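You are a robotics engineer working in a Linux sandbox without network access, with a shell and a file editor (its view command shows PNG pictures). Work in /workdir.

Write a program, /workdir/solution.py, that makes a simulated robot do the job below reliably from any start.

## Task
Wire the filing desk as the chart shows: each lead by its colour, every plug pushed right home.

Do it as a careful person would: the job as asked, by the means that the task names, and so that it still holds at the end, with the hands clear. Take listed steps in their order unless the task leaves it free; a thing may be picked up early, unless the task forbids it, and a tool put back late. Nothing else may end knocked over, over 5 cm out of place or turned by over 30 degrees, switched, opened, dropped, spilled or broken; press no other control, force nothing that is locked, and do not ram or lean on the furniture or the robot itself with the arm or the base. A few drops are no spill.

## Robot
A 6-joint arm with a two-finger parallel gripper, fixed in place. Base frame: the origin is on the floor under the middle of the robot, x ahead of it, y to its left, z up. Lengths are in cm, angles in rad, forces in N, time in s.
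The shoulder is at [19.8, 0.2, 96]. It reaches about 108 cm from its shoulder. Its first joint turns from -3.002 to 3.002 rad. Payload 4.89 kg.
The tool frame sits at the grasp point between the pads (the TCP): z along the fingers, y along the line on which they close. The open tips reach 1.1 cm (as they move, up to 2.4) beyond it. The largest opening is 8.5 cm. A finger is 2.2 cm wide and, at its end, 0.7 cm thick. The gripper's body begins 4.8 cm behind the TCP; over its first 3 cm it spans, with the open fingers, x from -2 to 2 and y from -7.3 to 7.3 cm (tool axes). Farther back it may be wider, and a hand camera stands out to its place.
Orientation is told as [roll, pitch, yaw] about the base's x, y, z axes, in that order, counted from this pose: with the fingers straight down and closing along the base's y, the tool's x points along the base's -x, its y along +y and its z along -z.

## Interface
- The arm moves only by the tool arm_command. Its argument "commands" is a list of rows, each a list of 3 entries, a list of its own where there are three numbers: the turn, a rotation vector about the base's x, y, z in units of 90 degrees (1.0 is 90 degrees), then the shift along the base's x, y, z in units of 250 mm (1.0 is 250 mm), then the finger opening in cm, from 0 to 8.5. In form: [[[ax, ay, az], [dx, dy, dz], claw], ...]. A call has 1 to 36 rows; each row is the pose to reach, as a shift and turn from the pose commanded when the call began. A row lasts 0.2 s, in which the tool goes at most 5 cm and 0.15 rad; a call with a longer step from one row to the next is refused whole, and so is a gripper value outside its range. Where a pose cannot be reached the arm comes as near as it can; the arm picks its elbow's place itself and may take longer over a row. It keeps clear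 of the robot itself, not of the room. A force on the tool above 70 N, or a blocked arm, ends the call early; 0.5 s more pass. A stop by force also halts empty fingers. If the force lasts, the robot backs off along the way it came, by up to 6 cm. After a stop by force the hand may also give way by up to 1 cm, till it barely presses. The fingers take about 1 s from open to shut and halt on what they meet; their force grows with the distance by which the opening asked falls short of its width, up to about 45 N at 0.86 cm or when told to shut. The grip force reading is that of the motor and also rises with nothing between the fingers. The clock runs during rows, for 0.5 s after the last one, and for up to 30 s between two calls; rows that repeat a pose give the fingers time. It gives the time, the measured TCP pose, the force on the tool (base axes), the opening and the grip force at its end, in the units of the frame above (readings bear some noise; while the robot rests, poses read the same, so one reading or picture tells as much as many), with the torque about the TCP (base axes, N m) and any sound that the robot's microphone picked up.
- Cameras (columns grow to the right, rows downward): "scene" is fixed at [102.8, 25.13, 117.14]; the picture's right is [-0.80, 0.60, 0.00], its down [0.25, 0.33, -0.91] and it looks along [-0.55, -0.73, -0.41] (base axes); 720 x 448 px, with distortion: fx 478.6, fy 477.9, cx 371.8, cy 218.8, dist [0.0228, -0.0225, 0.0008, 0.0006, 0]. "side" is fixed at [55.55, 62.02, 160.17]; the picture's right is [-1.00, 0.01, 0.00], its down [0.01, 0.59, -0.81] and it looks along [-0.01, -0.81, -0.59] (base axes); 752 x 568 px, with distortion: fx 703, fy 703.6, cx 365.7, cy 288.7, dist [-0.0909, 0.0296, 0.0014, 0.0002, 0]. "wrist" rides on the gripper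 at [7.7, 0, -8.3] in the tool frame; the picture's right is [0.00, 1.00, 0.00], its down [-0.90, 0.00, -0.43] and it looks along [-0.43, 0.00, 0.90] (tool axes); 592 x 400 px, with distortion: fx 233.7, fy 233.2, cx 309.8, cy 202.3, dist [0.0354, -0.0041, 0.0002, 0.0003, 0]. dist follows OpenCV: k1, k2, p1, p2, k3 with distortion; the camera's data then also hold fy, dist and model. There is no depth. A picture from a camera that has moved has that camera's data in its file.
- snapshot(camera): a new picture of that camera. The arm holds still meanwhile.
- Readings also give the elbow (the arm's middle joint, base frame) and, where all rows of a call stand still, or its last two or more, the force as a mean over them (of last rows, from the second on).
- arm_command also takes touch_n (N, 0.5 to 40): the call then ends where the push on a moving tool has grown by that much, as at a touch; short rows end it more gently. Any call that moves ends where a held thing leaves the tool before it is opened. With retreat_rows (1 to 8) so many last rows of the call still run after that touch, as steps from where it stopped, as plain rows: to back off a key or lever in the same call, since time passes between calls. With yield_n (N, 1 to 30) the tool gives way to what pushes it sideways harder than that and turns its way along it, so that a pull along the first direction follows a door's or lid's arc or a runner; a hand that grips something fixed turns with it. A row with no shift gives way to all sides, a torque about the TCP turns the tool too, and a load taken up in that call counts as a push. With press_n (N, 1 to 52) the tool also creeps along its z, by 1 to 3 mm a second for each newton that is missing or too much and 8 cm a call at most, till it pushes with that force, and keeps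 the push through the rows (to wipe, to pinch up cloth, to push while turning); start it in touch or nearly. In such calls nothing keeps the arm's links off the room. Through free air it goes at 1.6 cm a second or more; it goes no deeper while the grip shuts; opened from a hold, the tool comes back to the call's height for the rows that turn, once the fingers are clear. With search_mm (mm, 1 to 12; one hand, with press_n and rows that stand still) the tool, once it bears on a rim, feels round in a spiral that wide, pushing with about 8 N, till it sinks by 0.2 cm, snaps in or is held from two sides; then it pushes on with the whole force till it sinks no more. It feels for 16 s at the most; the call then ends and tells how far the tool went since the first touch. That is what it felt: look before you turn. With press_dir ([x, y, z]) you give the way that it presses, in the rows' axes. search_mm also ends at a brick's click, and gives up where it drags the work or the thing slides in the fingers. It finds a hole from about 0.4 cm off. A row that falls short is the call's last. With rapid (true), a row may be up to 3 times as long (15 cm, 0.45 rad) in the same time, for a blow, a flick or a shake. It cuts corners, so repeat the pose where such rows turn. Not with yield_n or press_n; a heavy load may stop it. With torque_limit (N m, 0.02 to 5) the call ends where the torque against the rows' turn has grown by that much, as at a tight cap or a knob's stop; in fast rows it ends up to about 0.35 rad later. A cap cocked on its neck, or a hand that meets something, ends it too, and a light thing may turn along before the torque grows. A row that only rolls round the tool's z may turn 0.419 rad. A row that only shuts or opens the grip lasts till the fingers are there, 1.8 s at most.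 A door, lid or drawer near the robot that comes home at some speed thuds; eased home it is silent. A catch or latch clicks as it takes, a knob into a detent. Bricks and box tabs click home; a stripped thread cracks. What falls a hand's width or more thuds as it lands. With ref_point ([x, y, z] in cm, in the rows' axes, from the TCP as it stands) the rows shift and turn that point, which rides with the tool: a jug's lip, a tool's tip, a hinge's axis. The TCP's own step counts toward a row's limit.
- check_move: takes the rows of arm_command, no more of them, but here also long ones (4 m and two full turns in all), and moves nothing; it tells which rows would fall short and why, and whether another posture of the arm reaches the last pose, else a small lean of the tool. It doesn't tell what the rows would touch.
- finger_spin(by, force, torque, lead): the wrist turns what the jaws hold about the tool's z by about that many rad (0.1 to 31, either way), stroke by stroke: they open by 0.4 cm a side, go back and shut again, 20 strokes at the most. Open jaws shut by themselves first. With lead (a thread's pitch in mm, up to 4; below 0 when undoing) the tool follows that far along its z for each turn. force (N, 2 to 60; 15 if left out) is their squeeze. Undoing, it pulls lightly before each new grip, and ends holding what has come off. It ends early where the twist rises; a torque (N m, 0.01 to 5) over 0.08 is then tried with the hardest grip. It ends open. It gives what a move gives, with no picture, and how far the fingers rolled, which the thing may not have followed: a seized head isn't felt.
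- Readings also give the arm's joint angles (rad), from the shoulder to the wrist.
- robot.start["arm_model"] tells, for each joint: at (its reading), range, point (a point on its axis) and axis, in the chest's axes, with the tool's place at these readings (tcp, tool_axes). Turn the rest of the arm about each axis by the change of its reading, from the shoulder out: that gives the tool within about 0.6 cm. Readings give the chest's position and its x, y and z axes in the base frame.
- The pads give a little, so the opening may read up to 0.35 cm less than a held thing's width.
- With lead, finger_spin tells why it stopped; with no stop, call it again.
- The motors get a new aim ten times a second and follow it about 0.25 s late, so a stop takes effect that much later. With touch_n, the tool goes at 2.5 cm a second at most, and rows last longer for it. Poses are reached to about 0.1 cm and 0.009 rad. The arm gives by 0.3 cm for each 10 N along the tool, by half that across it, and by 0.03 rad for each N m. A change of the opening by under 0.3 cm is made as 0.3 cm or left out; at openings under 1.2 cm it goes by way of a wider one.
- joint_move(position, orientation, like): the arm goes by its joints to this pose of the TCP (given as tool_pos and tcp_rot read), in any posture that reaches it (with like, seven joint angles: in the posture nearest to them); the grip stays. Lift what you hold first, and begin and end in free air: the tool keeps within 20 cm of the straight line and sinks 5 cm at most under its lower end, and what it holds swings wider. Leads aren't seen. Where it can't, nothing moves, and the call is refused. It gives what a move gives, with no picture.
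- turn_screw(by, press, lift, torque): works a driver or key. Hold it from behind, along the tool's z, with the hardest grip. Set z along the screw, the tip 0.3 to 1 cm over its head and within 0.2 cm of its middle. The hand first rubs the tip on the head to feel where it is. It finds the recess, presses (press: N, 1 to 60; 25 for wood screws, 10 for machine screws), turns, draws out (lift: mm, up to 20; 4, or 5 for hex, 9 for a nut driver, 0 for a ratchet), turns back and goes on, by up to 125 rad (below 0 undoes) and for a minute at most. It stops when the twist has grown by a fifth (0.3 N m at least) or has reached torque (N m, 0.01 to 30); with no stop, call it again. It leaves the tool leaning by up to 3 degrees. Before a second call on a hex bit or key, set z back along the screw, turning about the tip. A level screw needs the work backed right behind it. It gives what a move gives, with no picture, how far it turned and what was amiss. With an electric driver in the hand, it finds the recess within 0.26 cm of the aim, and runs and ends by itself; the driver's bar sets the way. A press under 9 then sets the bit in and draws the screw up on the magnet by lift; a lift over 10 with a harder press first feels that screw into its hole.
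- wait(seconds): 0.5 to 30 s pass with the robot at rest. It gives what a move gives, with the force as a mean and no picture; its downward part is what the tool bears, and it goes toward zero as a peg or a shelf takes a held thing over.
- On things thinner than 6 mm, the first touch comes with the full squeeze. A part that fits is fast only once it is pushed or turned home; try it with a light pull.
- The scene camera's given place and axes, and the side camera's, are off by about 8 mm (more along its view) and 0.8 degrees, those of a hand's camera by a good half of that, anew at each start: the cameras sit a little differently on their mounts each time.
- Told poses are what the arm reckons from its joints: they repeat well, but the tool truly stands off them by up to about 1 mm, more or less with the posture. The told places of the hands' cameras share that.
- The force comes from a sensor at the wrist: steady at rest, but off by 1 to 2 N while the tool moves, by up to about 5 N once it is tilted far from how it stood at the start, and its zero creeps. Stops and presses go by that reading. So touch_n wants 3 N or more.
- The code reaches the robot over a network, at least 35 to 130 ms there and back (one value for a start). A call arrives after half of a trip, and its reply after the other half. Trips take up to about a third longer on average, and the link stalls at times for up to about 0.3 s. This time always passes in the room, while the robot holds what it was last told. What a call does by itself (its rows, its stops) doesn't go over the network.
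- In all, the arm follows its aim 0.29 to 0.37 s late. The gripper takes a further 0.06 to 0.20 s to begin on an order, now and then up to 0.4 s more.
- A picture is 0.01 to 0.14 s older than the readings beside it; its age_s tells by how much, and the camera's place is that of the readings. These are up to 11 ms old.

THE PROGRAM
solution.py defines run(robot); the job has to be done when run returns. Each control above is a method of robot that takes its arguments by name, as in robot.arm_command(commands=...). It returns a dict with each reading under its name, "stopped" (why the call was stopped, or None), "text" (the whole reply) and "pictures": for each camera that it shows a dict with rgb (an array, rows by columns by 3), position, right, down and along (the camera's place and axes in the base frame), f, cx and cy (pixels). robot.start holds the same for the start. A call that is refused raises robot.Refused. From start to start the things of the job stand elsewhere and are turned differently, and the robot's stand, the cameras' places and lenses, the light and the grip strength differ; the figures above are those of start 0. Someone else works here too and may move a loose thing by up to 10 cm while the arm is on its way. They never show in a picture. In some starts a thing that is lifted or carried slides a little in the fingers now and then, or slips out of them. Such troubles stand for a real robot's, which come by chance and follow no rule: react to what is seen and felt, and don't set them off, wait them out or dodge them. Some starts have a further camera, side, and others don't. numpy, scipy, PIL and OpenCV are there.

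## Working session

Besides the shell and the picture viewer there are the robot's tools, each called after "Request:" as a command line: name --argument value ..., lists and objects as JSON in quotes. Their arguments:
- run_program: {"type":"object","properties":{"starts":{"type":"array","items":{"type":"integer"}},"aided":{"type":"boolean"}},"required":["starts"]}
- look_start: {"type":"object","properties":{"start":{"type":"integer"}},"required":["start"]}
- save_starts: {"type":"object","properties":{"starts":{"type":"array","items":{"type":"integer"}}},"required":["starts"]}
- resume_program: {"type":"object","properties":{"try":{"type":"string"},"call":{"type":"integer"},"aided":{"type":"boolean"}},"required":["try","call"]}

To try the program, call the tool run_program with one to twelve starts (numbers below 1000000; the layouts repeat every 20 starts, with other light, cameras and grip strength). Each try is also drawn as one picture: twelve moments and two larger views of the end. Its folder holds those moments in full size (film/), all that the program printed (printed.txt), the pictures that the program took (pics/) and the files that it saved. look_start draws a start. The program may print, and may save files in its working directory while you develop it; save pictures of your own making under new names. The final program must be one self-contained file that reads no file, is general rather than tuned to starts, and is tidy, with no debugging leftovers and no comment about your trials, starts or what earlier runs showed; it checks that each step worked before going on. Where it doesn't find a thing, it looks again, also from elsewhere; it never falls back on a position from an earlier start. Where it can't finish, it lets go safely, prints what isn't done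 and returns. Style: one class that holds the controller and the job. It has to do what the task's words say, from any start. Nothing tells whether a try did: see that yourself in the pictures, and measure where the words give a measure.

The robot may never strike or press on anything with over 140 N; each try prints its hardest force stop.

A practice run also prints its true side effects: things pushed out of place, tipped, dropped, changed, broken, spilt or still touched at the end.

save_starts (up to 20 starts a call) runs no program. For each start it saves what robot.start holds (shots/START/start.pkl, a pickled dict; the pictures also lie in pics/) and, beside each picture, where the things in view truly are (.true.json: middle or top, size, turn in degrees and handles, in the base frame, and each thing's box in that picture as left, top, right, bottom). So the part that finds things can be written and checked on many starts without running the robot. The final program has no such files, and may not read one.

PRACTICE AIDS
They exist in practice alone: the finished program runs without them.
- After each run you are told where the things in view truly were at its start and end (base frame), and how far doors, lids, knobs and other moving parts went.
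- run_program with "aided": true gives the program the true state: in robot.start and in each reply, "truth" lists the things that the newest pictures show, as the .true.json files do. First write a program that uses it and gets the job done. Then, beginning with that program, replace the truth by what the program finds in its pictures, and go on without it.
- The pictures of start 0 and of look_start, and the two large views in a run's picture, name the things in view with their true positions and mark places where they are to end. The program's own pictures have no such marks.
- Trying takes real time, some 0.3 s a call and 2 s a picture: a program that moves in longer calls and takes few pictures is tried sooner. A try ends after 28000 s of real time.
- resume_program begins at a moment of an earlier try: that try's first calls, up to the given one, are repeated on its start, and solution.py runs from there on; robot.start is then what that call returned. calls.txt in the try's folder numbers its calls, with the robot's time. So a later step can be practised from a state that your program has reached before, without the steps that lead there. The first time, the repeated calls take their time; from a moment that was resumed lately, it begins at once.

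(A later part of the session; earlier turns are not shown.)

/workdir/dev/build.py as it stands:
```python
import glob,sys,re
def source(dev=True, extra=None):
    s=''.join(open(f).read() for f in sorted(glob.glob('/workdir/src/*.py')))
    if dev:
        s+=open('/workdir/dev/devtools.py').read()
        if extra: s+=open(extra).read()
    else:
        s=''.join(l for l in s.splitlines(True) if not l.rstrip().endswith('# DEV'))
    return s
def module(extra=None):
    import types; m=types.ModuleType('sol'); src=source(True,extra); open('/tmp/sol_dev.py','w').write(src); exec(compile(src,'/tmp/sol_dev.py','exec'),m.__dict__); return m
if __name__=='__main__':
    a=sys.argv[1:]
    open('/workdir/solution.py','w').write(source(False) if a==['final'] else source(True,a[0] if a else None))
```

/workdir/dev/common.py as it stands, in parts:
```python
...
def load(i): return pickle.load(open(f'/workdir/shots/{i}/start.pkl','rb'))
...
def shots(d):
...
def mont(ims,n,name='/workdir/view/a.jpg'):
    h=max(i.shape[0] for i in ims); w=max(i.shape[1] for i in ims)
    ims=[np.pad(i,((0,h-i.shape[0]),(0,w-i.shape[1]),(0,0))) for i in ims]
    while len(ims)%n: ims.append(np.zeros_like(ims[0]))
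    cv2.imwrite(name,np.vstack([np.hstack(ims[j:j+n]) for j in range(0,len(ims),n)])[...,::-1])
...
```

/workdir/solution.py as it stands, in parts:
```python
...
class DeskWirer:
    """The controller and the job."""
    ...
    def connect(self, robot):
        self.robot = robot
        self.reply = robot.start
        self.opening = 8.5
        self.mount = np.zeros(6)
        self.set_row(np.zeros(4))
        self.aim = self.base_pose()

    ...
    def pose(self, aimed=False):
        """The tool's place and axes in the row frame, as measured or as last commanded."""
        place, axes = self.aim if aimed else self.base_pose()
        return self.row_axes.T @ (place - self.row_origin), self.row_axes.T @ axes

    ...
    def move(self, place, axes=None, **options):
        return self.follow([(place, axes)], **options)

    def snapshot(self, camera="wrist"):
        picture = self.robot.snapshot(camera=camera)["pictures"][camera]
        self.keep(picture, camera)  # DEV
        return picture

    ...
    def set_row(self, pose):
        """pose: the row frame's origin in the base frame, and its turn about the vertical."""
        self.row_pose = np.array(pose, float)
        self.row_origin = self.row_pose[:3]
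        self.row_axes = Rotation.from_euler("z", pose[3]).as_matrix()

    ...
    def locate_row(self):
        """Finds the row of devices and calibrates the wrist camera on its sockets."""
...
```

```bash
cd /workdir && cat > dev/res.py <<'E'
# res.py run call extra.py : build a solution that resumes with the calibration of that run
import sys,re,pickle; sys.path.insert(0,'/workdir/dev')
import build
run,call=sys.argv[1],int(sys.argv[2])
recs=[]
with open(f'/workdir/runs/{run}/shots.pkl','rb') as f:
    while True:
        try: recs.append(pickle.load(f))
        except EOFError: break
r=recs[-1]; seated=set()
for l in open(f'/workdir/runs/{run}/log.txt'):
    m=re.match(r'\s*[\d.]+ c(\d+) PLUG \w+ (.*) True',l)
    if m and int(m.group(1))<=call: seated.add(m.group(2))
s=build.source(True,sys.argv[3] if len(sys.argv)>3 else None)
s+=f'''
def _resume(self):
    self.set_row({r['row'].tolist()}); self.mount=np.array({r['mount'].tolist()}); self.seated={seated or 'set()'}; self._calls={call}
    self.opening=0.0 if self.reply['grasp_force']>15 else round(self.reply['grip_width'],1)
DeskWirer.locate_row=_resume
'''
open('/workdir/solution.py','w').write(s)
E
cat > dev/x_p.py <<'E'

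def run(robot):
    w=DeskWirer(); w.connect(robot); w.locate_row()
    p=w.pose()[0]; p[0]=58.1
    w.snapshot()
    for y in np.arange(-2.9,-0.5,0.15):
        w.move((p[0],y,5.92),hold=1)
        if 'snap' in w.heard: break
    w.snapshot()
E
python3 dev/res.py 014_start4 409 dev/x_p.py; sed -n 405,412p runs/014_start4/calls.txt | cut -c1-100
```

```text
405 557.4 s arm_command
406 558.7 s arm_command
407 560.5 s arm_command
408 564.0 s arm_command
409 565.5 s arm_command
410 565.5 s snapshot
411 567.4 s arm_command
412 569.5 s arm_command
```

Request:
resume_program --try "014_start4" --call 409

```text
start 4: the program ran to its end; ended at 577 s after 12 calls; force stops 0; side effects: efile orange lead a is still touched; picture: runs/015_start4/film.png
truly, at the start (base frame, cm): green lead middle [65.3, -13.8, 72.9]; green plug middle [75.0, -16.1, 73.0], turned -119.0 degrees; green plug middle [71.5, -20.7, 73.1], turned -117.0 degrees; purple lead middle [72.1, 0.2, 72.7]; purple plug middle [75.9, -8.3, 73.0], turned -172.0 degrees; purple plug middle [70.9, -9.0, 73.0], turned -172.0 degrees; white lead middle [69.1, -19.5, 72.8]; white plug middle [76.4, -25.5, 73.0], turned -149.0 degrees; white plug middle [71.6, -28.3, 73.0], turned -143.0 degrees; yellow lead middle [32.5, -44.5, 72.8]; yellow plug middle [47.1, -41.1, 73.2], turned -113.0 degrees; yellow plug middle [38.0, -56.9, 73.1], turned -114.0 degrees; red lead middle [44.1, -38.7, 72.8]; red plug middle [51.5, -44.1, 73.1], turned -144.0 degrees; red plug middle [47.5, -47.4, 73.1], turned -141.0 degrees; black lead middle [51.5, -30.9, 72.8]
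truly, at the end (base frame, cm): green lead middle [72.0, -21.4, 74.6]; green plug middle [84.4, -19.2, 76.3], turned -135.0 degrees; green plug middle [69.6, -34.0, 76.4], turned -135.0 degrees; purple lead middle [69.4, -22.1, 74.6]; purple plug middle [78.4, -25.2, 76.3], turned -135.0 degrees; purple plug middle [73.0, -30.6, 76.3], turned -135.0 degrees; white lead middle [54.9, -37.6, 74.6]; white plug middle [66.2, -37.4, 76.3], turned -135.0 degrees; white plug middle [54.5, -49.1, 76.3], turned -135.0 degrees; yellow lead middle [42.8, -50.0, 74.4]; yellow plug middle [59.5, -44.2, 76.3], turned -134.0 degrees; yellow plug middle [36.1, -67.8, 76.3], turned -134.0 degrees; red lead middle [39.6, -52.9, 74.2]; red plug middle [50.8, -52.8, 76.3], turned -134.0 degrees; red plug middle [40.3, -63.3, 76.3], turned -134.0 degrees; black lead middle [49.1, -43.6, 74.6]
```

```bash
cd /workdir; cut -c1-150 runs/015_start4/log.txt; python3 - <<'E'
import sys; sys.path.insert(0,'dev')
from common import *
S=shots('/workdir/runs/015_start4')
mont([cv2.resize(r['rgb'][::-1,::-1][20:330,130:450],None,fx=2,fy=2,interpolation=cv2.INTER_CUBIC) for r in S],2)
E
```

```text
 566.6 c411    mv 2 [58.1  -2.9   5.92] err [-0.   -0.06  0.01] [-0.004  0.001  0.001] F [-1.4 -3.3  0.3] w 1.19 48.0   
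 567.8 c412    mv 2 [58.1  -2.75  5.92] err [-0.01 -0.16  0.01] [-0.006  0.001  0.001] F [-0.8 -5.4  1.5] w 1.19 48.0   
 568.9 c413    mv 2 [58.1  -2.6   5.92] err [ 0.01 -0.24  0.02] [-0.007 -0.001 -0.   ] F [-0.5 -7.7  2.1] w 1.19 48.0   
 570.0 c414    mv 2 [58.1  -2.45  5.92] err [ 0.   -0.33  0.03] [-0.011  0.001  0.001] F [ -1.3 -11.1   3.2] w 1.19 47.7   
 571.1 c415    mv 2 [58.1  -2.3   5.92] err [-0.   -0.37  0.03] [-0.012  0.001  0.   ] F [ -0.6 -13.6   3.5] w 1.19 47.9   
 572.2 c416    mv 2 [58.1  -2.15  5.92] err [-0.01 -0.49  0.04] [-0.016  0.001  0.   ] F [ -0.9 -17.    3.8] w 1.19 48.0   
 573.3 c417    mv 2 [58.1  -2.    5.92] err [ 0.   -0.57  0.07] [-0.02   0.001  0.002] F [ -2.2 -20.6   4. ] w 1.19 48.3   
 574.4 c418    mv 2 [58.1  -1.85  5.92] err [-0.   -0.67  0.07] [-0.023  0.001  0.001] F [ -2.  -23.6   4.7] w 1.19 47.6   
 575.5 c419    mv 2 [58.1  -1.7   5.92] err [-0.01 -0.75  0.07] [-0.025  0.001  0.   ] F [ -1.  -26.2   5.3] w 1.19 48.1   
 576.6 c420    mv 2 [58.1  -1.55  5.92] err [-0.01 -0.55  0.06] [-0.02   0.002  0.002] F [ -1.5 -18.5   3.9] w 1.19 47.5 snap  
```

View /workdir/view/a.jpg

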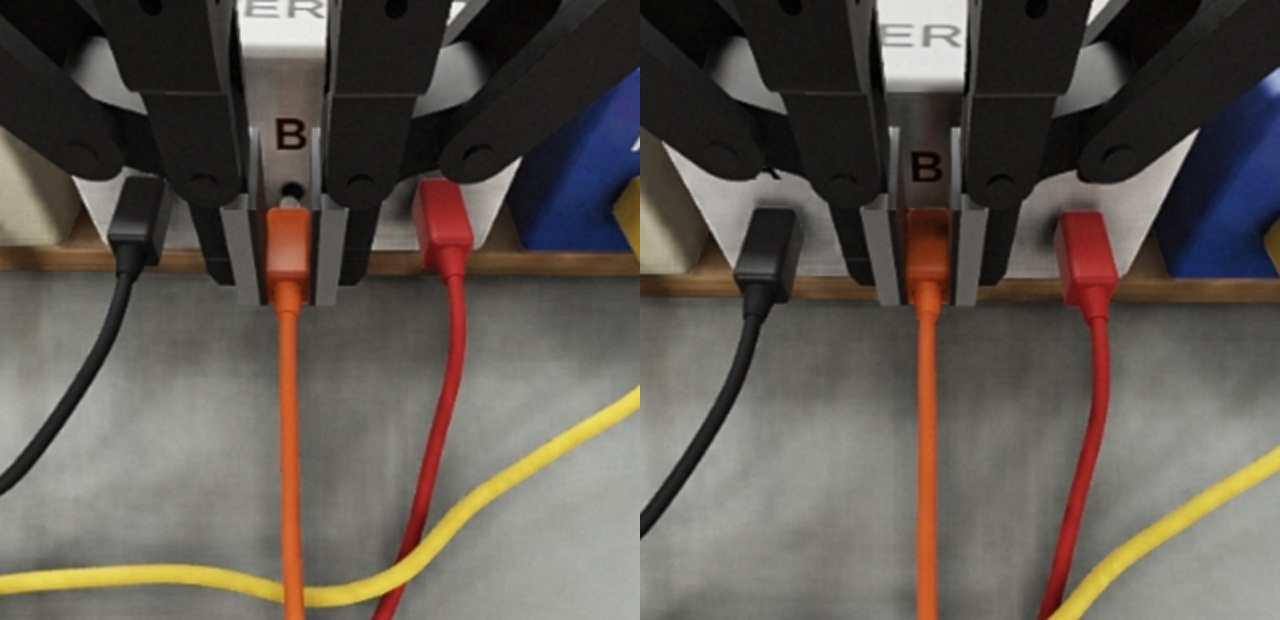

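```bash
cd /workdir; ls; ls src dev; wc -l src/*.py
```

```text
dev
pics
runs
shots
solution.py
src
start0
view
dev:
ba1.py
build.py
c1.py
cl.py
common.py
devtools.py
head.py
lg.py
res.py
sock.py
t1.py
v1.py
v2.py
v3.py
v4.py
v5.py
v6.py
v7.py
x_h.py
x_p.py
x_s1.py
x_survey.py
x_t.py

src:
00_head.py
10_camera.py
20_motion.py
30_row.py
40_plugs.py
50_find.py
60_hands.py
70_job.py
   74 src/00_head.py
   55 src/10_camera.py
   78 src/20_motion.py
  217 src/30_row.py
  167 src/40_plugs.py
   90 src/50_find.py
  134 src/60_hands.py
   99 src/70_job.py
  914 total
```

```bash
cd /workdir; cat src/00_head.py src/10_camera.py src/20_motion.py
```

```text
"""Wires the filing desk: seven leads, fourteen plugs, each pushed home in its socket.

Places are in cm in the row frame: x along the row of devices (to the right), y into
the sockets, z up. Its origin is on the desk, under the first socket.
"""
from itertools import permutations, product

import cv2
import numpy as np
from scipy import ndimage
from scipy.optimize import least_squares
from scipy.spatial.transform import Rotation

# name: left edge, right edge, depth, height of the top, colour of the front
DEVICES = {
    "signing unit": (-3.5, 3.5, 8.5, 7.6, (25, 115, 125)),
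    "backup drive": (5.1, 11.9, 11.0, 9.6, (105, 108, 110)),
    "filing computer": (13.4, 38.0, 11.0, 7.9, (28, 28, 28)),
    "slip printer": (39.5, 50.3, 11.0, 8.7, (195, 185, 155)),
    "power unit": (51.7, 64.5, 10.0, 7.6, (205, 200, 198)),
    "line modem": (66.0, 76.2, 10.0, 7.6, (25, 52, 140)),
}
BOARD = (-6.1, 79.3, -0.4, 1.5)  # left edge, right edge, front edge, thickness
SOCKET_Z = 3.8
# name: place along the row, kind
SOCKETS = {
    "signing unit DATA": (0.0, "usb"),
    "backup drive DATA": (8.5, "usb"),
    "filing computer BACKUP": (16.1, "usb"),
    "filing computer SIGN": (20.9, "usb"),
    "filing computer PRINT": (25.7, "usb"),
    "filing computer POWER": (30.5, "barrel"),
    "filing computer NET": (35.3, "net"),
    "slip printer DATA": (42.3, "usb"),
    "slip printer POWER": (47.5, "barrel"),
    "power unit A": (53.9, "barrel"),
    "power unit B": (58.1, "barrel"),
    "power unit C": (62.3, "barrel"),
    "line modem NET": (68.5, "net"),
    "line modem POWER": (73.7, "barrel"),
}
CHART = {
    "green": ("signing unit DATA", "filing computer SIGN"),
    "purple": ("backup drive DATA", "filing computer BACKUP"),
    "white": ("filing computer PRINT", "slip printer DATA"),
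    "yellow": ("filing computer NET", "line modem NET"),
    "red": ("slip printer POWER", "power unit C"),
    "black": ("filing computer POWER", "power unit A"),
    "orange": ("power unit B", "line modem POWER"),
}
DESK = (-13.0, 86.0, -25.3)  # left edge, right edge, front edge
HUES = {"red": (-14, 10), "orange": (10, 34), "yellow": (37, 75), "green": (105, 160), "purple": (245, 295)}
# kind: the body's width, height and length, and the length of the metal tip
PLUGS = {"usb": (1.7, 1.1, 2.4, 0.9), "net": (1.5, 1.3, 2.4, 1.4), "barrel": (1.2, 1.2, 2.4, 0.9)}
BOOT = (1.0, 0.36, 0.22)  # length, and radius at the body and at the cable
CABLE_RADIUS = 0.175
PLAN_Z = 0.6  # height of the plane onto which pictures of the desk are unwarped
HOME_Y = -1.3  # where the middle of a plug's body is once it is home

HOVER_Z = 13.5  # at this height of the tool the fingers clear the devices
CARRY_Z = 5.5  # at this height a held plug clears the plugs that are home
CAMERA_BEHIND = 7.7
FINGER_REACH = 2.41
GRIP_TILT = 0.12
SOCKET_HALF = {"usb": (0.64, 0.265), "net": (0.63, 0.44), "barrel": (0.31, 0.31)}

FINGERS_DOWN = np.diag([-1.0, 1.0, -1.0])
UP = np.array([0.0, 0.0, 1.0])


class GiveUp(Exception):
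    """The job cannot go on."""


class DeskWirer:
    """The controller and the job."""

    # ---------------------------------------------------------------- cameras

    def view(self, picture, on_wrist=True):
        """A picture with its camera's pose in the row frame, the mount's error taken out."""
        axes = np.array([picture["right"], picture["down"], picture["along"]], float).T
        place = np.array(picture["position"], float)
        if on_wrist:
            place = place + axes @ self.mount[:3]
            axes = axes @ Rotation.from_rotvec(self.mount[3:]).as_matrix()
        return {
            "rgb": picture["rgb"],
            "place": self.row_axes.T @ (place - self.row_origin),
            "axes": self.row_axes.T @ axes,
            "focal": np.array([picture["f"], picture.get("fy", picture["f"])], float),
            "centre": np.array([picture["cx"], picture["cy"]], float),
            "dist": np.array(picture.get("dist", np.zeros(5)), float),
        }

    @staticmethod
    def project(view, points):
        """Pixels of points; far outside the picture for points that the lens cannot see."""
        local = (np.asarray(points, float) - view["place"]) @ view["axes"]
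        depth = np.maximum(local[..., 2], 1e-3)
        x, y = local[..., 0] / depth, local[..., 1] / depth
        k1, k2, p1, p2, k3 = view["dist"]
        r2 = np.minimum(x * x + y * y, 4.0)
        radial = 1 + r2 * (k1 + r2 * (k2 + r2 * k3))
        bent = np.stack([x * radial + 2 * p1 * x * y + p2 * (r2 + 2 * x * x),
                         y * radial + p1 * (r2 + 2 * y * y) + 2 * p2 * x * y], -1)
        return np.clip(bent * view["focal"] + view["centre"], -5000, 5000)

    @staticmethod
    def rays(view, pixels):
        flat = (np.asarray(pixels, float).reshape(-1, 1, 2) - view["centre"]) / view["focal"]
        flat = cv2.undistortPoints(flat, np.eye(3), view["dist"])[:, 0]
        return np.c_[flat, np.ones(len(flat))] @ view["axes"].T

    @staticmethod
    def sample(image, pixels, border=cv2.BORDER_CONSTANT):
        """The image's values at pixels (an array of rows by columns by 2)."""
        return cv2.remap(image, pixels.astype(np.float32), None, cv2.INTER_LINEAR, borderMode=border)

    @staticmethod
    def in_picture(view, pixels, margin=1):
        rows, columns = view["rgb"].shape[:2]
        return ((pixels >= margin) & (pixels <= np.array([columns, rows]) - 1 - margin)).all(-1)

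    @staticmethod
    def box_corners(low, high):
        return np.array([[x, y, z] for x in (low[0], high[0]) for y in (low[1], high[1])
                         for z in (low[2], high[2])], float)

    # ----------------------------------------------------------------- motion

    def connect(self, robot):
        self.robot = robot
        self.reply = robot.start
        self.opening = 8.5
        self.mount = np.zeros(6)
        self.set_row(np.zeros(4))
        self.aim = self.base_pose()

    def base_pose(self):
        turn = Rotation.from_euler("xyz", self.reply["tcp_rot"]).as_matrix()
        return np.array(self.reply["tool_pos"], float), turn @ FINGERS_DOWN

    def pose(self, aimed=False):
        """The tool's place and axes in the row frame, as measured or as last commanded."""
        place, axes = self.aim if aimed else self.base_pose()
        return self.row_axes.T @ (place - self.row_origin), self.row_axes.T @ axes

    def force(self):
        return self.row_axes.T @ np.array(self.reply.get("mean force", self.reply["contact_force"]), float)

    @staticmethod
    def hand(heading=0.0, tilt=0.0, roll=0.0):
        """Tool axes: facing the sockets at heading 0, the fingers leaning forward by tilt."""
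        return Rotation.from_euler("ZYX", [np.pi / 2 + heading, -tilt, roll]).as_matrix() @ FINGERS_DOWN

    def rows_through(self, waypoints, step, turn_step):
        """Poses in the base frame, one for each row, along straight lines through the waypoints."""
        poses = []
        place, axes = self.aim
        for to_place, to_axes in waypoints:
            to_place = self.row_origin + self.row_axes @ np.asarray(to_place, float)
            to_axes = axes if to_axes is None else self.row_axes @ to_axes
            turn = Rotation.from_matrix(to_axes @ axes.T).as_rotvec()
            count = int(np.ceil(max(np.linalg.norm(to_place - place) / step, np.linalg.norm(turn) / turn_step, 1e-3)))
            poses += [(place + share * (to_place - place), Rotation.from_rotvec(share * turn).as_matrix() @ axes)
                      for share in np.arange(1, count + 1) / count]
            place, axes = to_place, to_axes
        return poses

    def as_rows(self, poses):
        place, axes = self.aim
        return [[(Rotation.from_matrix(a @ axes.T).as_rotvec() / (np.pi / 2)).tolist(),
                 ((p - place) / 25).tolist(), float(self.opening)] for p, a in poses]

    def in_reach(self, waypoints):
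        rows = self.as_rows(self.rows_through(waypoints, 12.0, 0.4))
        self._calls = getattr(self, "_calls", 0) + 1  # DEV
        return "fall short" not in self.robot.check_move(commands=rows)["text"]

    def follow(self, waypoints, opening=None, step=4.5, turn_step=0.14, hold=0, **options):
        """Moves through (place, axes) waypoints; tells whether it got there without a stop."""
        self.opening = self.opening if opening is None else opening
        poses = self.rows_through(waypoints, step, turn_step)
        poses += poses[-1:] * hold
        self.heard = ""
        for first in range(0, len(poses), 36):
            part = poses[first:first + 36]
            rows = self.as_rows(part)
            self.reply = self.robot.arm_command(commands=rows, **options)
            self.heard += str(self.reply.get("heard") or "")
            self.aim = part[-1]
            self.trace(rows, options)  # DEV
            reached, turned = self.base_pose()
            if self.reply["stopped"] or np.linalg.norm(reached - self.aim[0]) > 2.5:
                self.aim = (reached, turned)
                return False
        return True

    def move(self, place, axes=None, **options):
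        return self.follow([(place, axes)], **options)

    def snapshot(self, camera="wrist"):
        picture = self.robot.snapshot(camera=camera)["pictures"][camera]
        self.keep(picture, camera)  # DEV
        return picture
```

```bash
cd /workdir; cat src/40_plugs.py src/50_find.py
```

```text
    # ---------------------------------------------------------- leads and plugs

    def plan(self, picture, low, high, step):
        """The desk between two corners, unwarped to a level plane, with each lead's colour picked out."""
        view = self.view(picture)
        x, y = np.meshgrid(np.arange(low[0], high[0], step), np.arange(low[1], high[1], step))
        pixels = self.project(view, np.stack([x, y, np.full_like(x, PLAN_Z)], -1))
        rgb = self.sample(cv2.GaussianBlur(view["rgb"].astype(np.float32), (0, 0), 0.5), pixels, cv2.BORDER_REPLICATE)
        short_of_fingers = pixels[..., 1] < view["centre"][1] + 0.11 * view["focal"][1]
        plan = {"place": view["place"], "low": np.array(low, float), "step": step}

        def covered(corner, opposite):
            outline = cv2.convexHull(self.on_plan(plan, self.box_corners(corner, opposite)).round().astype(np.int32))
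            return cv2.fillConvexPoly(np.zeros(x.shape, np.uint8), outline, 1) > 0

        seen = self.in_picture(view, pixels) & short_of_fingers
        seen &= ~covered((BOARD[0] - 0.1, BOARD[2] - 0.1, 0), (BOARD[1] + 0.1, 11, BOARD[3]))
        for left, right, depth, top, _ in DEVICES.values():
            seen &= ~covered((left, 0, 0), (right, depth, top))
        desk = seen & covered((DESK[0] + 0.3, DESK[2] + 0.3, 0), (DESK[1] - 0.3, 11, 0))
        plan["seen"] = seen.astype(np.float32)
        plan["maps"] = self.lead_maps(rgb, seen, desk, step)
        plan["rgb"] = rgb  # DEV
        return plan

    @staticmethod
    def lead_maps(rgb, seen, desk, step):
        """For each lead, how much each place looks like it (0 to 1)."""
        def ramp(values, zero, one):
            return np.clip((values - zero) / (one - zero), 0, 1)

        def glare(levels):
            return -np.log(1 - levels / 262)

        if desk.sum() < 100:
            return {colour: np.zeros(desk.shape, np.float32) for colour in CHART}
        grey = np.median(rgb[desk], axis=0) + 1
        hue, saturation, value = cv2.split(cv2.cvtColor((rgb / grey).astype(np.float32), cv2.COLOR_RGB2HSV))
        chroma = saturation * value
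        maps = {}
        for colour, (first, last) in HUES.items():
            off = abs((hue - (first + last) / 2 + 180) % 360 - 180) - (last - first) / 2
            maps[colour] = ramp(off, 2, -2) * ramp(chroma / (value + 0.25), 0.11, 0.32) * seen
        plain = (1 - np.max(list(maps.values()), axis=0)) * desk
        light = rgb.mean(-1)
        nearest = ndimage.distance_transform_edt(plain < 0.8, return_distances=False, return_indices=True)
        ground = cv2.medianBlur(light[tuple(nearest)].astype(np.uint8), 2 * int(2.6 / step) + 1) + 1.0
        maps["black"] = plain * ramp(light / ground, 0.66, 0.44) * ramp(light / grey.mean(), 0.62, 0.46)
        maps["white"] = (plain * ramp(glare(light) / glare(ground), 1.08, 1.36)
                         * ramp(glare(light) / glare(grey.mean()), 0.75, 1.05) * ramp(chroma, 0.22, 0.12))
        return {colour: found.astype(np.float32) for colour, found in maps.items()}

    @staticmethod
    def on_plan(plan, points):
        """Where a plan shows points, in its columns and rows."""
        points = np.asarray(points, float)
        place = plan["place"]
        stretch = (place[2] - PLAN_Z) / np.maximum(place[2] - points[..., 2:], 1.0)
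        return (place[:2] + (points[..., :2] - place[:2]) * stretch - plan["low"]) / plan["step"]

    def read(self, plan, image, points):
        """The values of one of a plan's images at points in space."""
        pixels = self.on_plan(plan, points)
        values = ndimage.map_coordinates(image, pixels.reshape(-1, 2).T[::-1], order=1)
        return values.reshape(pixels.shape[:-1])

    @staticmethod
    def plug_size(colour):
        return PLUGS[SOCKETS[CHART[colour][0]][1]]

    @staticmethod
    def plug_points(pose, local):
        """Points given across, along and up a plug; pose: its body's middle, heading, pitch and roll."""
        return pose[:3] + np.asarray(local, float) @ Rotation.from_euler("ZXY", pose[3:6]).as_matrix().T

    def spot_plugs(self, plan, colour):
        """Rough poses of this colour's plugs in a plan, taken to lie flat: (likeness, pose), best first."""
        width, height, length, _ = self.plug_size(colour)
        found = plan["maps"][colour]
        solid = cv2.blur(found, (int(0.9 / plan["step"]) | 1,) * 2)
        solid = cv2.GaussianBlur(solid, (0, 0), 0.3 / plan["step"])
        labels, count = ndimage.label((solid > 0.45) & (solid == ndimage.maximum_filter(solid, int(1.1 / plan["step"]))))
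        peaks = ndimage.center_of_mass(labels > 0, labels, range(1, count + 1))
        w, l = width / 2, length / 2
        parts = (([(a, b) for a in (0.15 - w, w - 0.15) for b in np.linspace(0.15 - l, l - 0.15, 6)], 1.0),
                 ([(0, -l - b) for b in (0.3, 0.7, 1.2, 1.6, 2.0)], 0.35),
                 ([(a, b) for a in (-w - 0.5, w + 0.5) for b in np.linspace(-l, l, 5)], -0.6),
                 ([(a, -l - b) for a in (-0.7, 0.7) for b in (0.6, 1.0, 1.4)], -0.4),
                 ([(a, l + b) for a in (-w, 0, w) for b in (0.5, 1.5, 2.0)], -0.4))
        flat = np.concatenate([points for points, _ in parts]) @ [1, 1j]
        weights = np.concatenate([np.full(len(points), weight / len(points)) for points, weight in parts]) / 1.35
        shifts = (np.arange(-0.9, 1.0, 0.18)[:, None] + 1j * np.arange(-0.9, 1.0, 0.18)).ravel()
        headings = np.arange(-np.pi, np.pi, np.pi / 24)
        spots = []
        for row, column in sorted(peaks, key=lambda p: -solid[int(p[0]), int(p[1])])[:6]:
            middle = (plan["low"] + plan["step"] * np.array([column, row])) @ [1, 1j] + shifts
            places = middle[:, None, None] + np.exp(1j * headings)[:, None] * flat
            scores = self.read(plan, found, np.stack([places.real, places.imag, 0 * places.real + PLAN_Z], -1)) @ weights
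            i, j = np.unravel_index(scores.argmax(), scores.shape)
            spots.append((scores[i, j], np.array([middle[i].real, middle[i].imag, height / 2, headings[j], 0, 0])))
        return self.distinct(spots, 1.1)

    @staticmethod
    def distinct(spots, apart):
        """The (likeness, pose) pairs that have no better one near them, best first."""
        kept = []
        for spot in sorted(spots, key=lambda spot: -spot[0]):
            if all(np.linalg.norm(spot[1][:2] - other[1][:2]) > apart for other in kept):
                kept.append(spot)
        return kept

    def plug_outline(self, plan, colour, pose, places):
        """For places on a plan, how far outside the plug's body, its boot and its tip each lies (cm)."""
        width, height, length, tip = self.plug_size(colour)

        def outside_box(low, high):
            corners = self.on_plan(plan, self.plug_points(pose, self.box_corners(low, high)))
            hull = corners[cv2.convexHull(corners.astype(np.float32), returnPoints=False)[:, 0]]
            sides = np.roll(hull, -1, axis=0) - hull
            normals = sides[:, ::-1] * [1, -1] / (np.linalg.norm(sides, axis=1, keepdims=True) + 1e-9)
            return (places @ normals.T - (hull * normals).sum(1)).max(1) * plan["step"]

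        half = np.array([width, length, height]) / 2
        ends = self.on_plan(plan, self.plug_points(pose, [(0, -half[1], 0), (0, -half[1] - BOOT[0], 0)]))
        along = (places - ends[0]) @ (ends[1] - ends[0]) / (np.sum((ends[1] - ends[0]) ** 2) + 1e-9)
        along = np.clip(along, 0, 1.8)
        boot = np.linalg.norm(places - ends[0] - along[:, None] * (ends[1] - ends[0]), axis=1) * plan["step"]
        boot -= np.interp(along, (0, 1, 1.1), (BOOT[1], BOOT[2], CABLE_RADIUS))
        metal = outside_box((0.25 - half[0], half[1], -0.3), (half[0] - 0.25, half[1] + tip, 0.3))
        return outside_box(0.05 - half, half - 0.05) - 0.05, boot, metal

    def fit_plug(self, plans, colour, pose, lying_flat=False):
        """Fits a plug's outline to the plans: (likeness, pose)."""
        slack = np.array([9, 9, 0.01, 9, 0.01, 0.01] if lying_flat else [9, 9, 1.5, 9, 0.4, 0.3])
        rest = np.array([*pose[:2], self.plug_size(colour)[1] / 2, pose[3], 0, 0])
        values = np.r_[pose, 0.0]
        for softness in (0.25, 0.1):
            patches = [self.plug_patch(plan, colour, values[:6], 0.3 + 2 * softness) for plan in plans]

            def misfit(values):
                errors = [(values[:6] - rest) / slack, values[6:] / 0.08]
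                for plan, (places, found, weights) in zip(plans, patches):
                    body, boot, _ = self.plug_outline(plan, colour, values[:6], places)
                    drawn = 0.5 - 0.5 * np.tanh((np.minimum(body, boot) - values[6]) / softness)
                    errors.append((drawn - found) * weights)
                return np.concatenate(errors)

            values = least_squares(misfit, values, diff_step=1e-4, x_scale=0.1, max_nfev=12, ftol=1e-3).x
        weight = sum((weights ** 2).sum() for _, _, weights in patches)
        likeness = 1 - 2 * np.sqrt((misfit(values)[7:] ** 2).sum() / weight) if weight > 40 * len(plans) else 0.0
        return float(likeness), values[:6]

    def plug_patch(self, plan, colour, pose, margin):
        """The places round a plug that tell about its outline, what they show, and their weights."""
        offsets = np.arange(-3.6, 3.7, 0.12) / plan["step"]
        places = self.on_plan(plan, pose[:3]) + np.stack(np.meshgrid(offsets, offsets), -1).reshape(-1, 2)
        body, boot, metal = self.plug_outline(plan, colour, pose, places)
        keep = (body < margin) | (boot < margin)
        keep &= np.linalg.norm(places - self.on_plan(plan, pose[:3]), axis=1) * plan["step"] < 2.9
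        if colour not in HUES:
            keep &= (metal > 0.15) | (body < 0)
        places = places[keep]
        others = np.max([found for name, found in plan["maps"].items() if name != colour and name in HUES], axis=0)
        found, seen, others = (ndimage.map_coordinates(image, places.T[::-1], order=1)
                               for image in (plan["maps"][colour], plan["seen"], others))
        return places, found, (seen > 0.99) * (1 - 0.7 * others)

    # ---------------------------------------------------------- finding the plugs

    def open_sockets(self, colour):
        return [socket for socket in CHART[colour] if socket not in self.seated]

    def is_loose(self, colour, pose, plan):
        """Whether a plug spotted in a plan is something other than one that is home."""
        homes = [(SOCKETS[socket][0], HOME_Y, SOCKET_Z) for socket in CHART[colour] if socket in self.seated]
        return all(np.linalg.norm(self.on_plan(plan, home) - self.on_plan(plan, pose[:3])) * plan["step"] > 1.6
                   for home in homes)

    def rise(self):
        """Lifts the hand straight up till it clears the devices."""
        place = self.pose(aimed=True)[0]
        if place[2] < HOVER_Z - 0.1:
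            self.move((*place[:2], HOVER_Z))

    def look_down(self, x, y, z=HOVER_Z):
        """A wrist picture with the camera over (x, y), as far as the room allows."""
        self.rise()
        self.move((min(x, 77.0), min(y + CAMERA_BEHIND, 1.5), z), self.hand(), hold=1)
        return self.snapshot()

    def survey(self, colours, near=None, height=21.0):
        """Looks along the desk till it has seen the loose plugs of these leads; notes their poses."""
        stations = [-1.0, 19.0, 38.0, 57.0, 76.0]
        near = self.pose()[0][0] if near is None else near
        if len(colours) == 1:
            stations = [near] + sorted(stations, key=lambda x: abs(x - near))
        else:
            known = [pose[0] for colour in colours for pose in self.loose.get(colour, [])]
            stations.sort(key=lambda x: (bool(known) and min(abs(x - np.array(known))) > 11, x if near < 38 else -x))
        spots = {colour: [] for colour in colours}
        for x in stations:
            self.tag = "survey"  # DEV
            plan = self.plan(self.look_down(x, -17.0, height), (x - 17, DESK[2] - 3), (x + 17, 2), 0.1)
            for colour in colours:
                rough = [spot for spot in self.spot_plugs(plan, colour)
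                         if spot[0] > 0.45 and abs(spot[1][0] - x) < 14.5 and self.is_loose(colour, spot[1], plan)]
                for score, pose in rough[:3]:
                    likeness, pose = self.fit_plug([plan], colour, pose, lying_flat=True)
                    spots[colour].append(((score + likeness) / 2, pose))
                spots[colour] = self.distinct(spots[colour], 1.3)[:len(self.open_sockets(colour))]
            if all(sum(spot[0] > 0.68 for spot in spots[colour]) == len(self.open_sockets(colour)) for colour in colours):
                break
        self.note("survey", {c: [(round(s, 2), p[[0, 1, 3]].round(1).tolist()) for s, p in spots[c]] for c in spots})  # DEV
        for colour in colours:
            self.loose[colour] = sorted((pose for score, pose in spots[colour] if score > 0.42), key=lambda pose: pose[0])

    def examine(self, colour, rough):
        """Looks at a plug from three sides: (its pose, the plans), or None if it is not there."""
        side = 1 if self.pose()[0][0] > rough[0] else -1
        middle = min(rough[0], 72.0)
        self.tag = ("close", colour, rough)  # DEV
        pictures = [self.look_down(x, rough[1] + dy) for x, dy in
                    ((middle + 7 * side, -5.0), (middle - 7 * side, -5.0), (rough[0], 2.0))]
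        plans = [self.plan(picture, rough[:2] - 8, rough[:2] + 8, 0.08) for picture in pictures]
        pose = self.recognise(colour, rough, plans)
        return None if pose is None else (pose, plans)

    def recognise(self, colour, rough, plans):
        """The pose of the plug that the plans show near a rough one, or None."""
        spots = [spot for plan in plans for spot in self.spot_plugs(plan, colour)
                 if spot[0] > 0.4 and np.linalg.norm(spot[1][:2] - rough[:2]) < 3 and self.is_loose(colour, spot[1], plan)]
        if not spots:
            return None
        best = max(spots, key=lambda spot: spot[0] - 0.1 * np.linalg.norm(spot[1][:2] - rough[:2]))[1]
        start = best.copy()
        start[:2] = np.mean([pose[:2] for _, pose in spots if np.linalg.norm(pose[:2] - best[:2]) < 1.2], axis=0)
        likeness, pose = self.fit_plug(plans, colour, start)
        self.note("close", colour, round(likeness, 2), pose.round(2), [round(s[0], 2) for s in spots])  # DEV
        return pose if likeness > 0.35 else None

    def clutter(self, colour, pose, plans):
        """Points round a plug, across, along and above its place on the desk, that other things may fill."""
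        local = np.stack(np.meshgrid(np.arange(-4.5, 4.51, 0.15), np.arange(-3.0, 2.6, 0.15),
                                     np.arange(0.1, 4.8, 0.15)), -1).reshape(-1, 3)
        points = self.plug_points(np.array([*pose[:2], 0, pose[3], 0, 0]), local)
        filled, foreign = np.ones(len(points), bool), np.zeros(len(points))
        for plan in plans:
            rows, columns = plan["seen"].shape
            places = np.stack(np.meshgrid(np.arange(columns), np.arange(rows)), -1).reshape(-1, 2)
            outside = np.min(self.plug_outline(plan, colour, pose, places), axis=0).reshape(rows, columns)
            leads = np.max(list(plan["maps"].values()), axis=0)
            coloured = np.max([plan["maps"][name] for name in HUES if name != colour], axis=0)
            others = np.where(outside > 0.2, leads, coloured)
            filled &= self.read(plan, np.maximum(leads, outside < 0.1), points) + 1 - self.read(plan, plan["seen"], points) > 0.6
            foreign += self.read(plan, others, points) > 0.6
        return local[filled & (foreign >= 2)]
```

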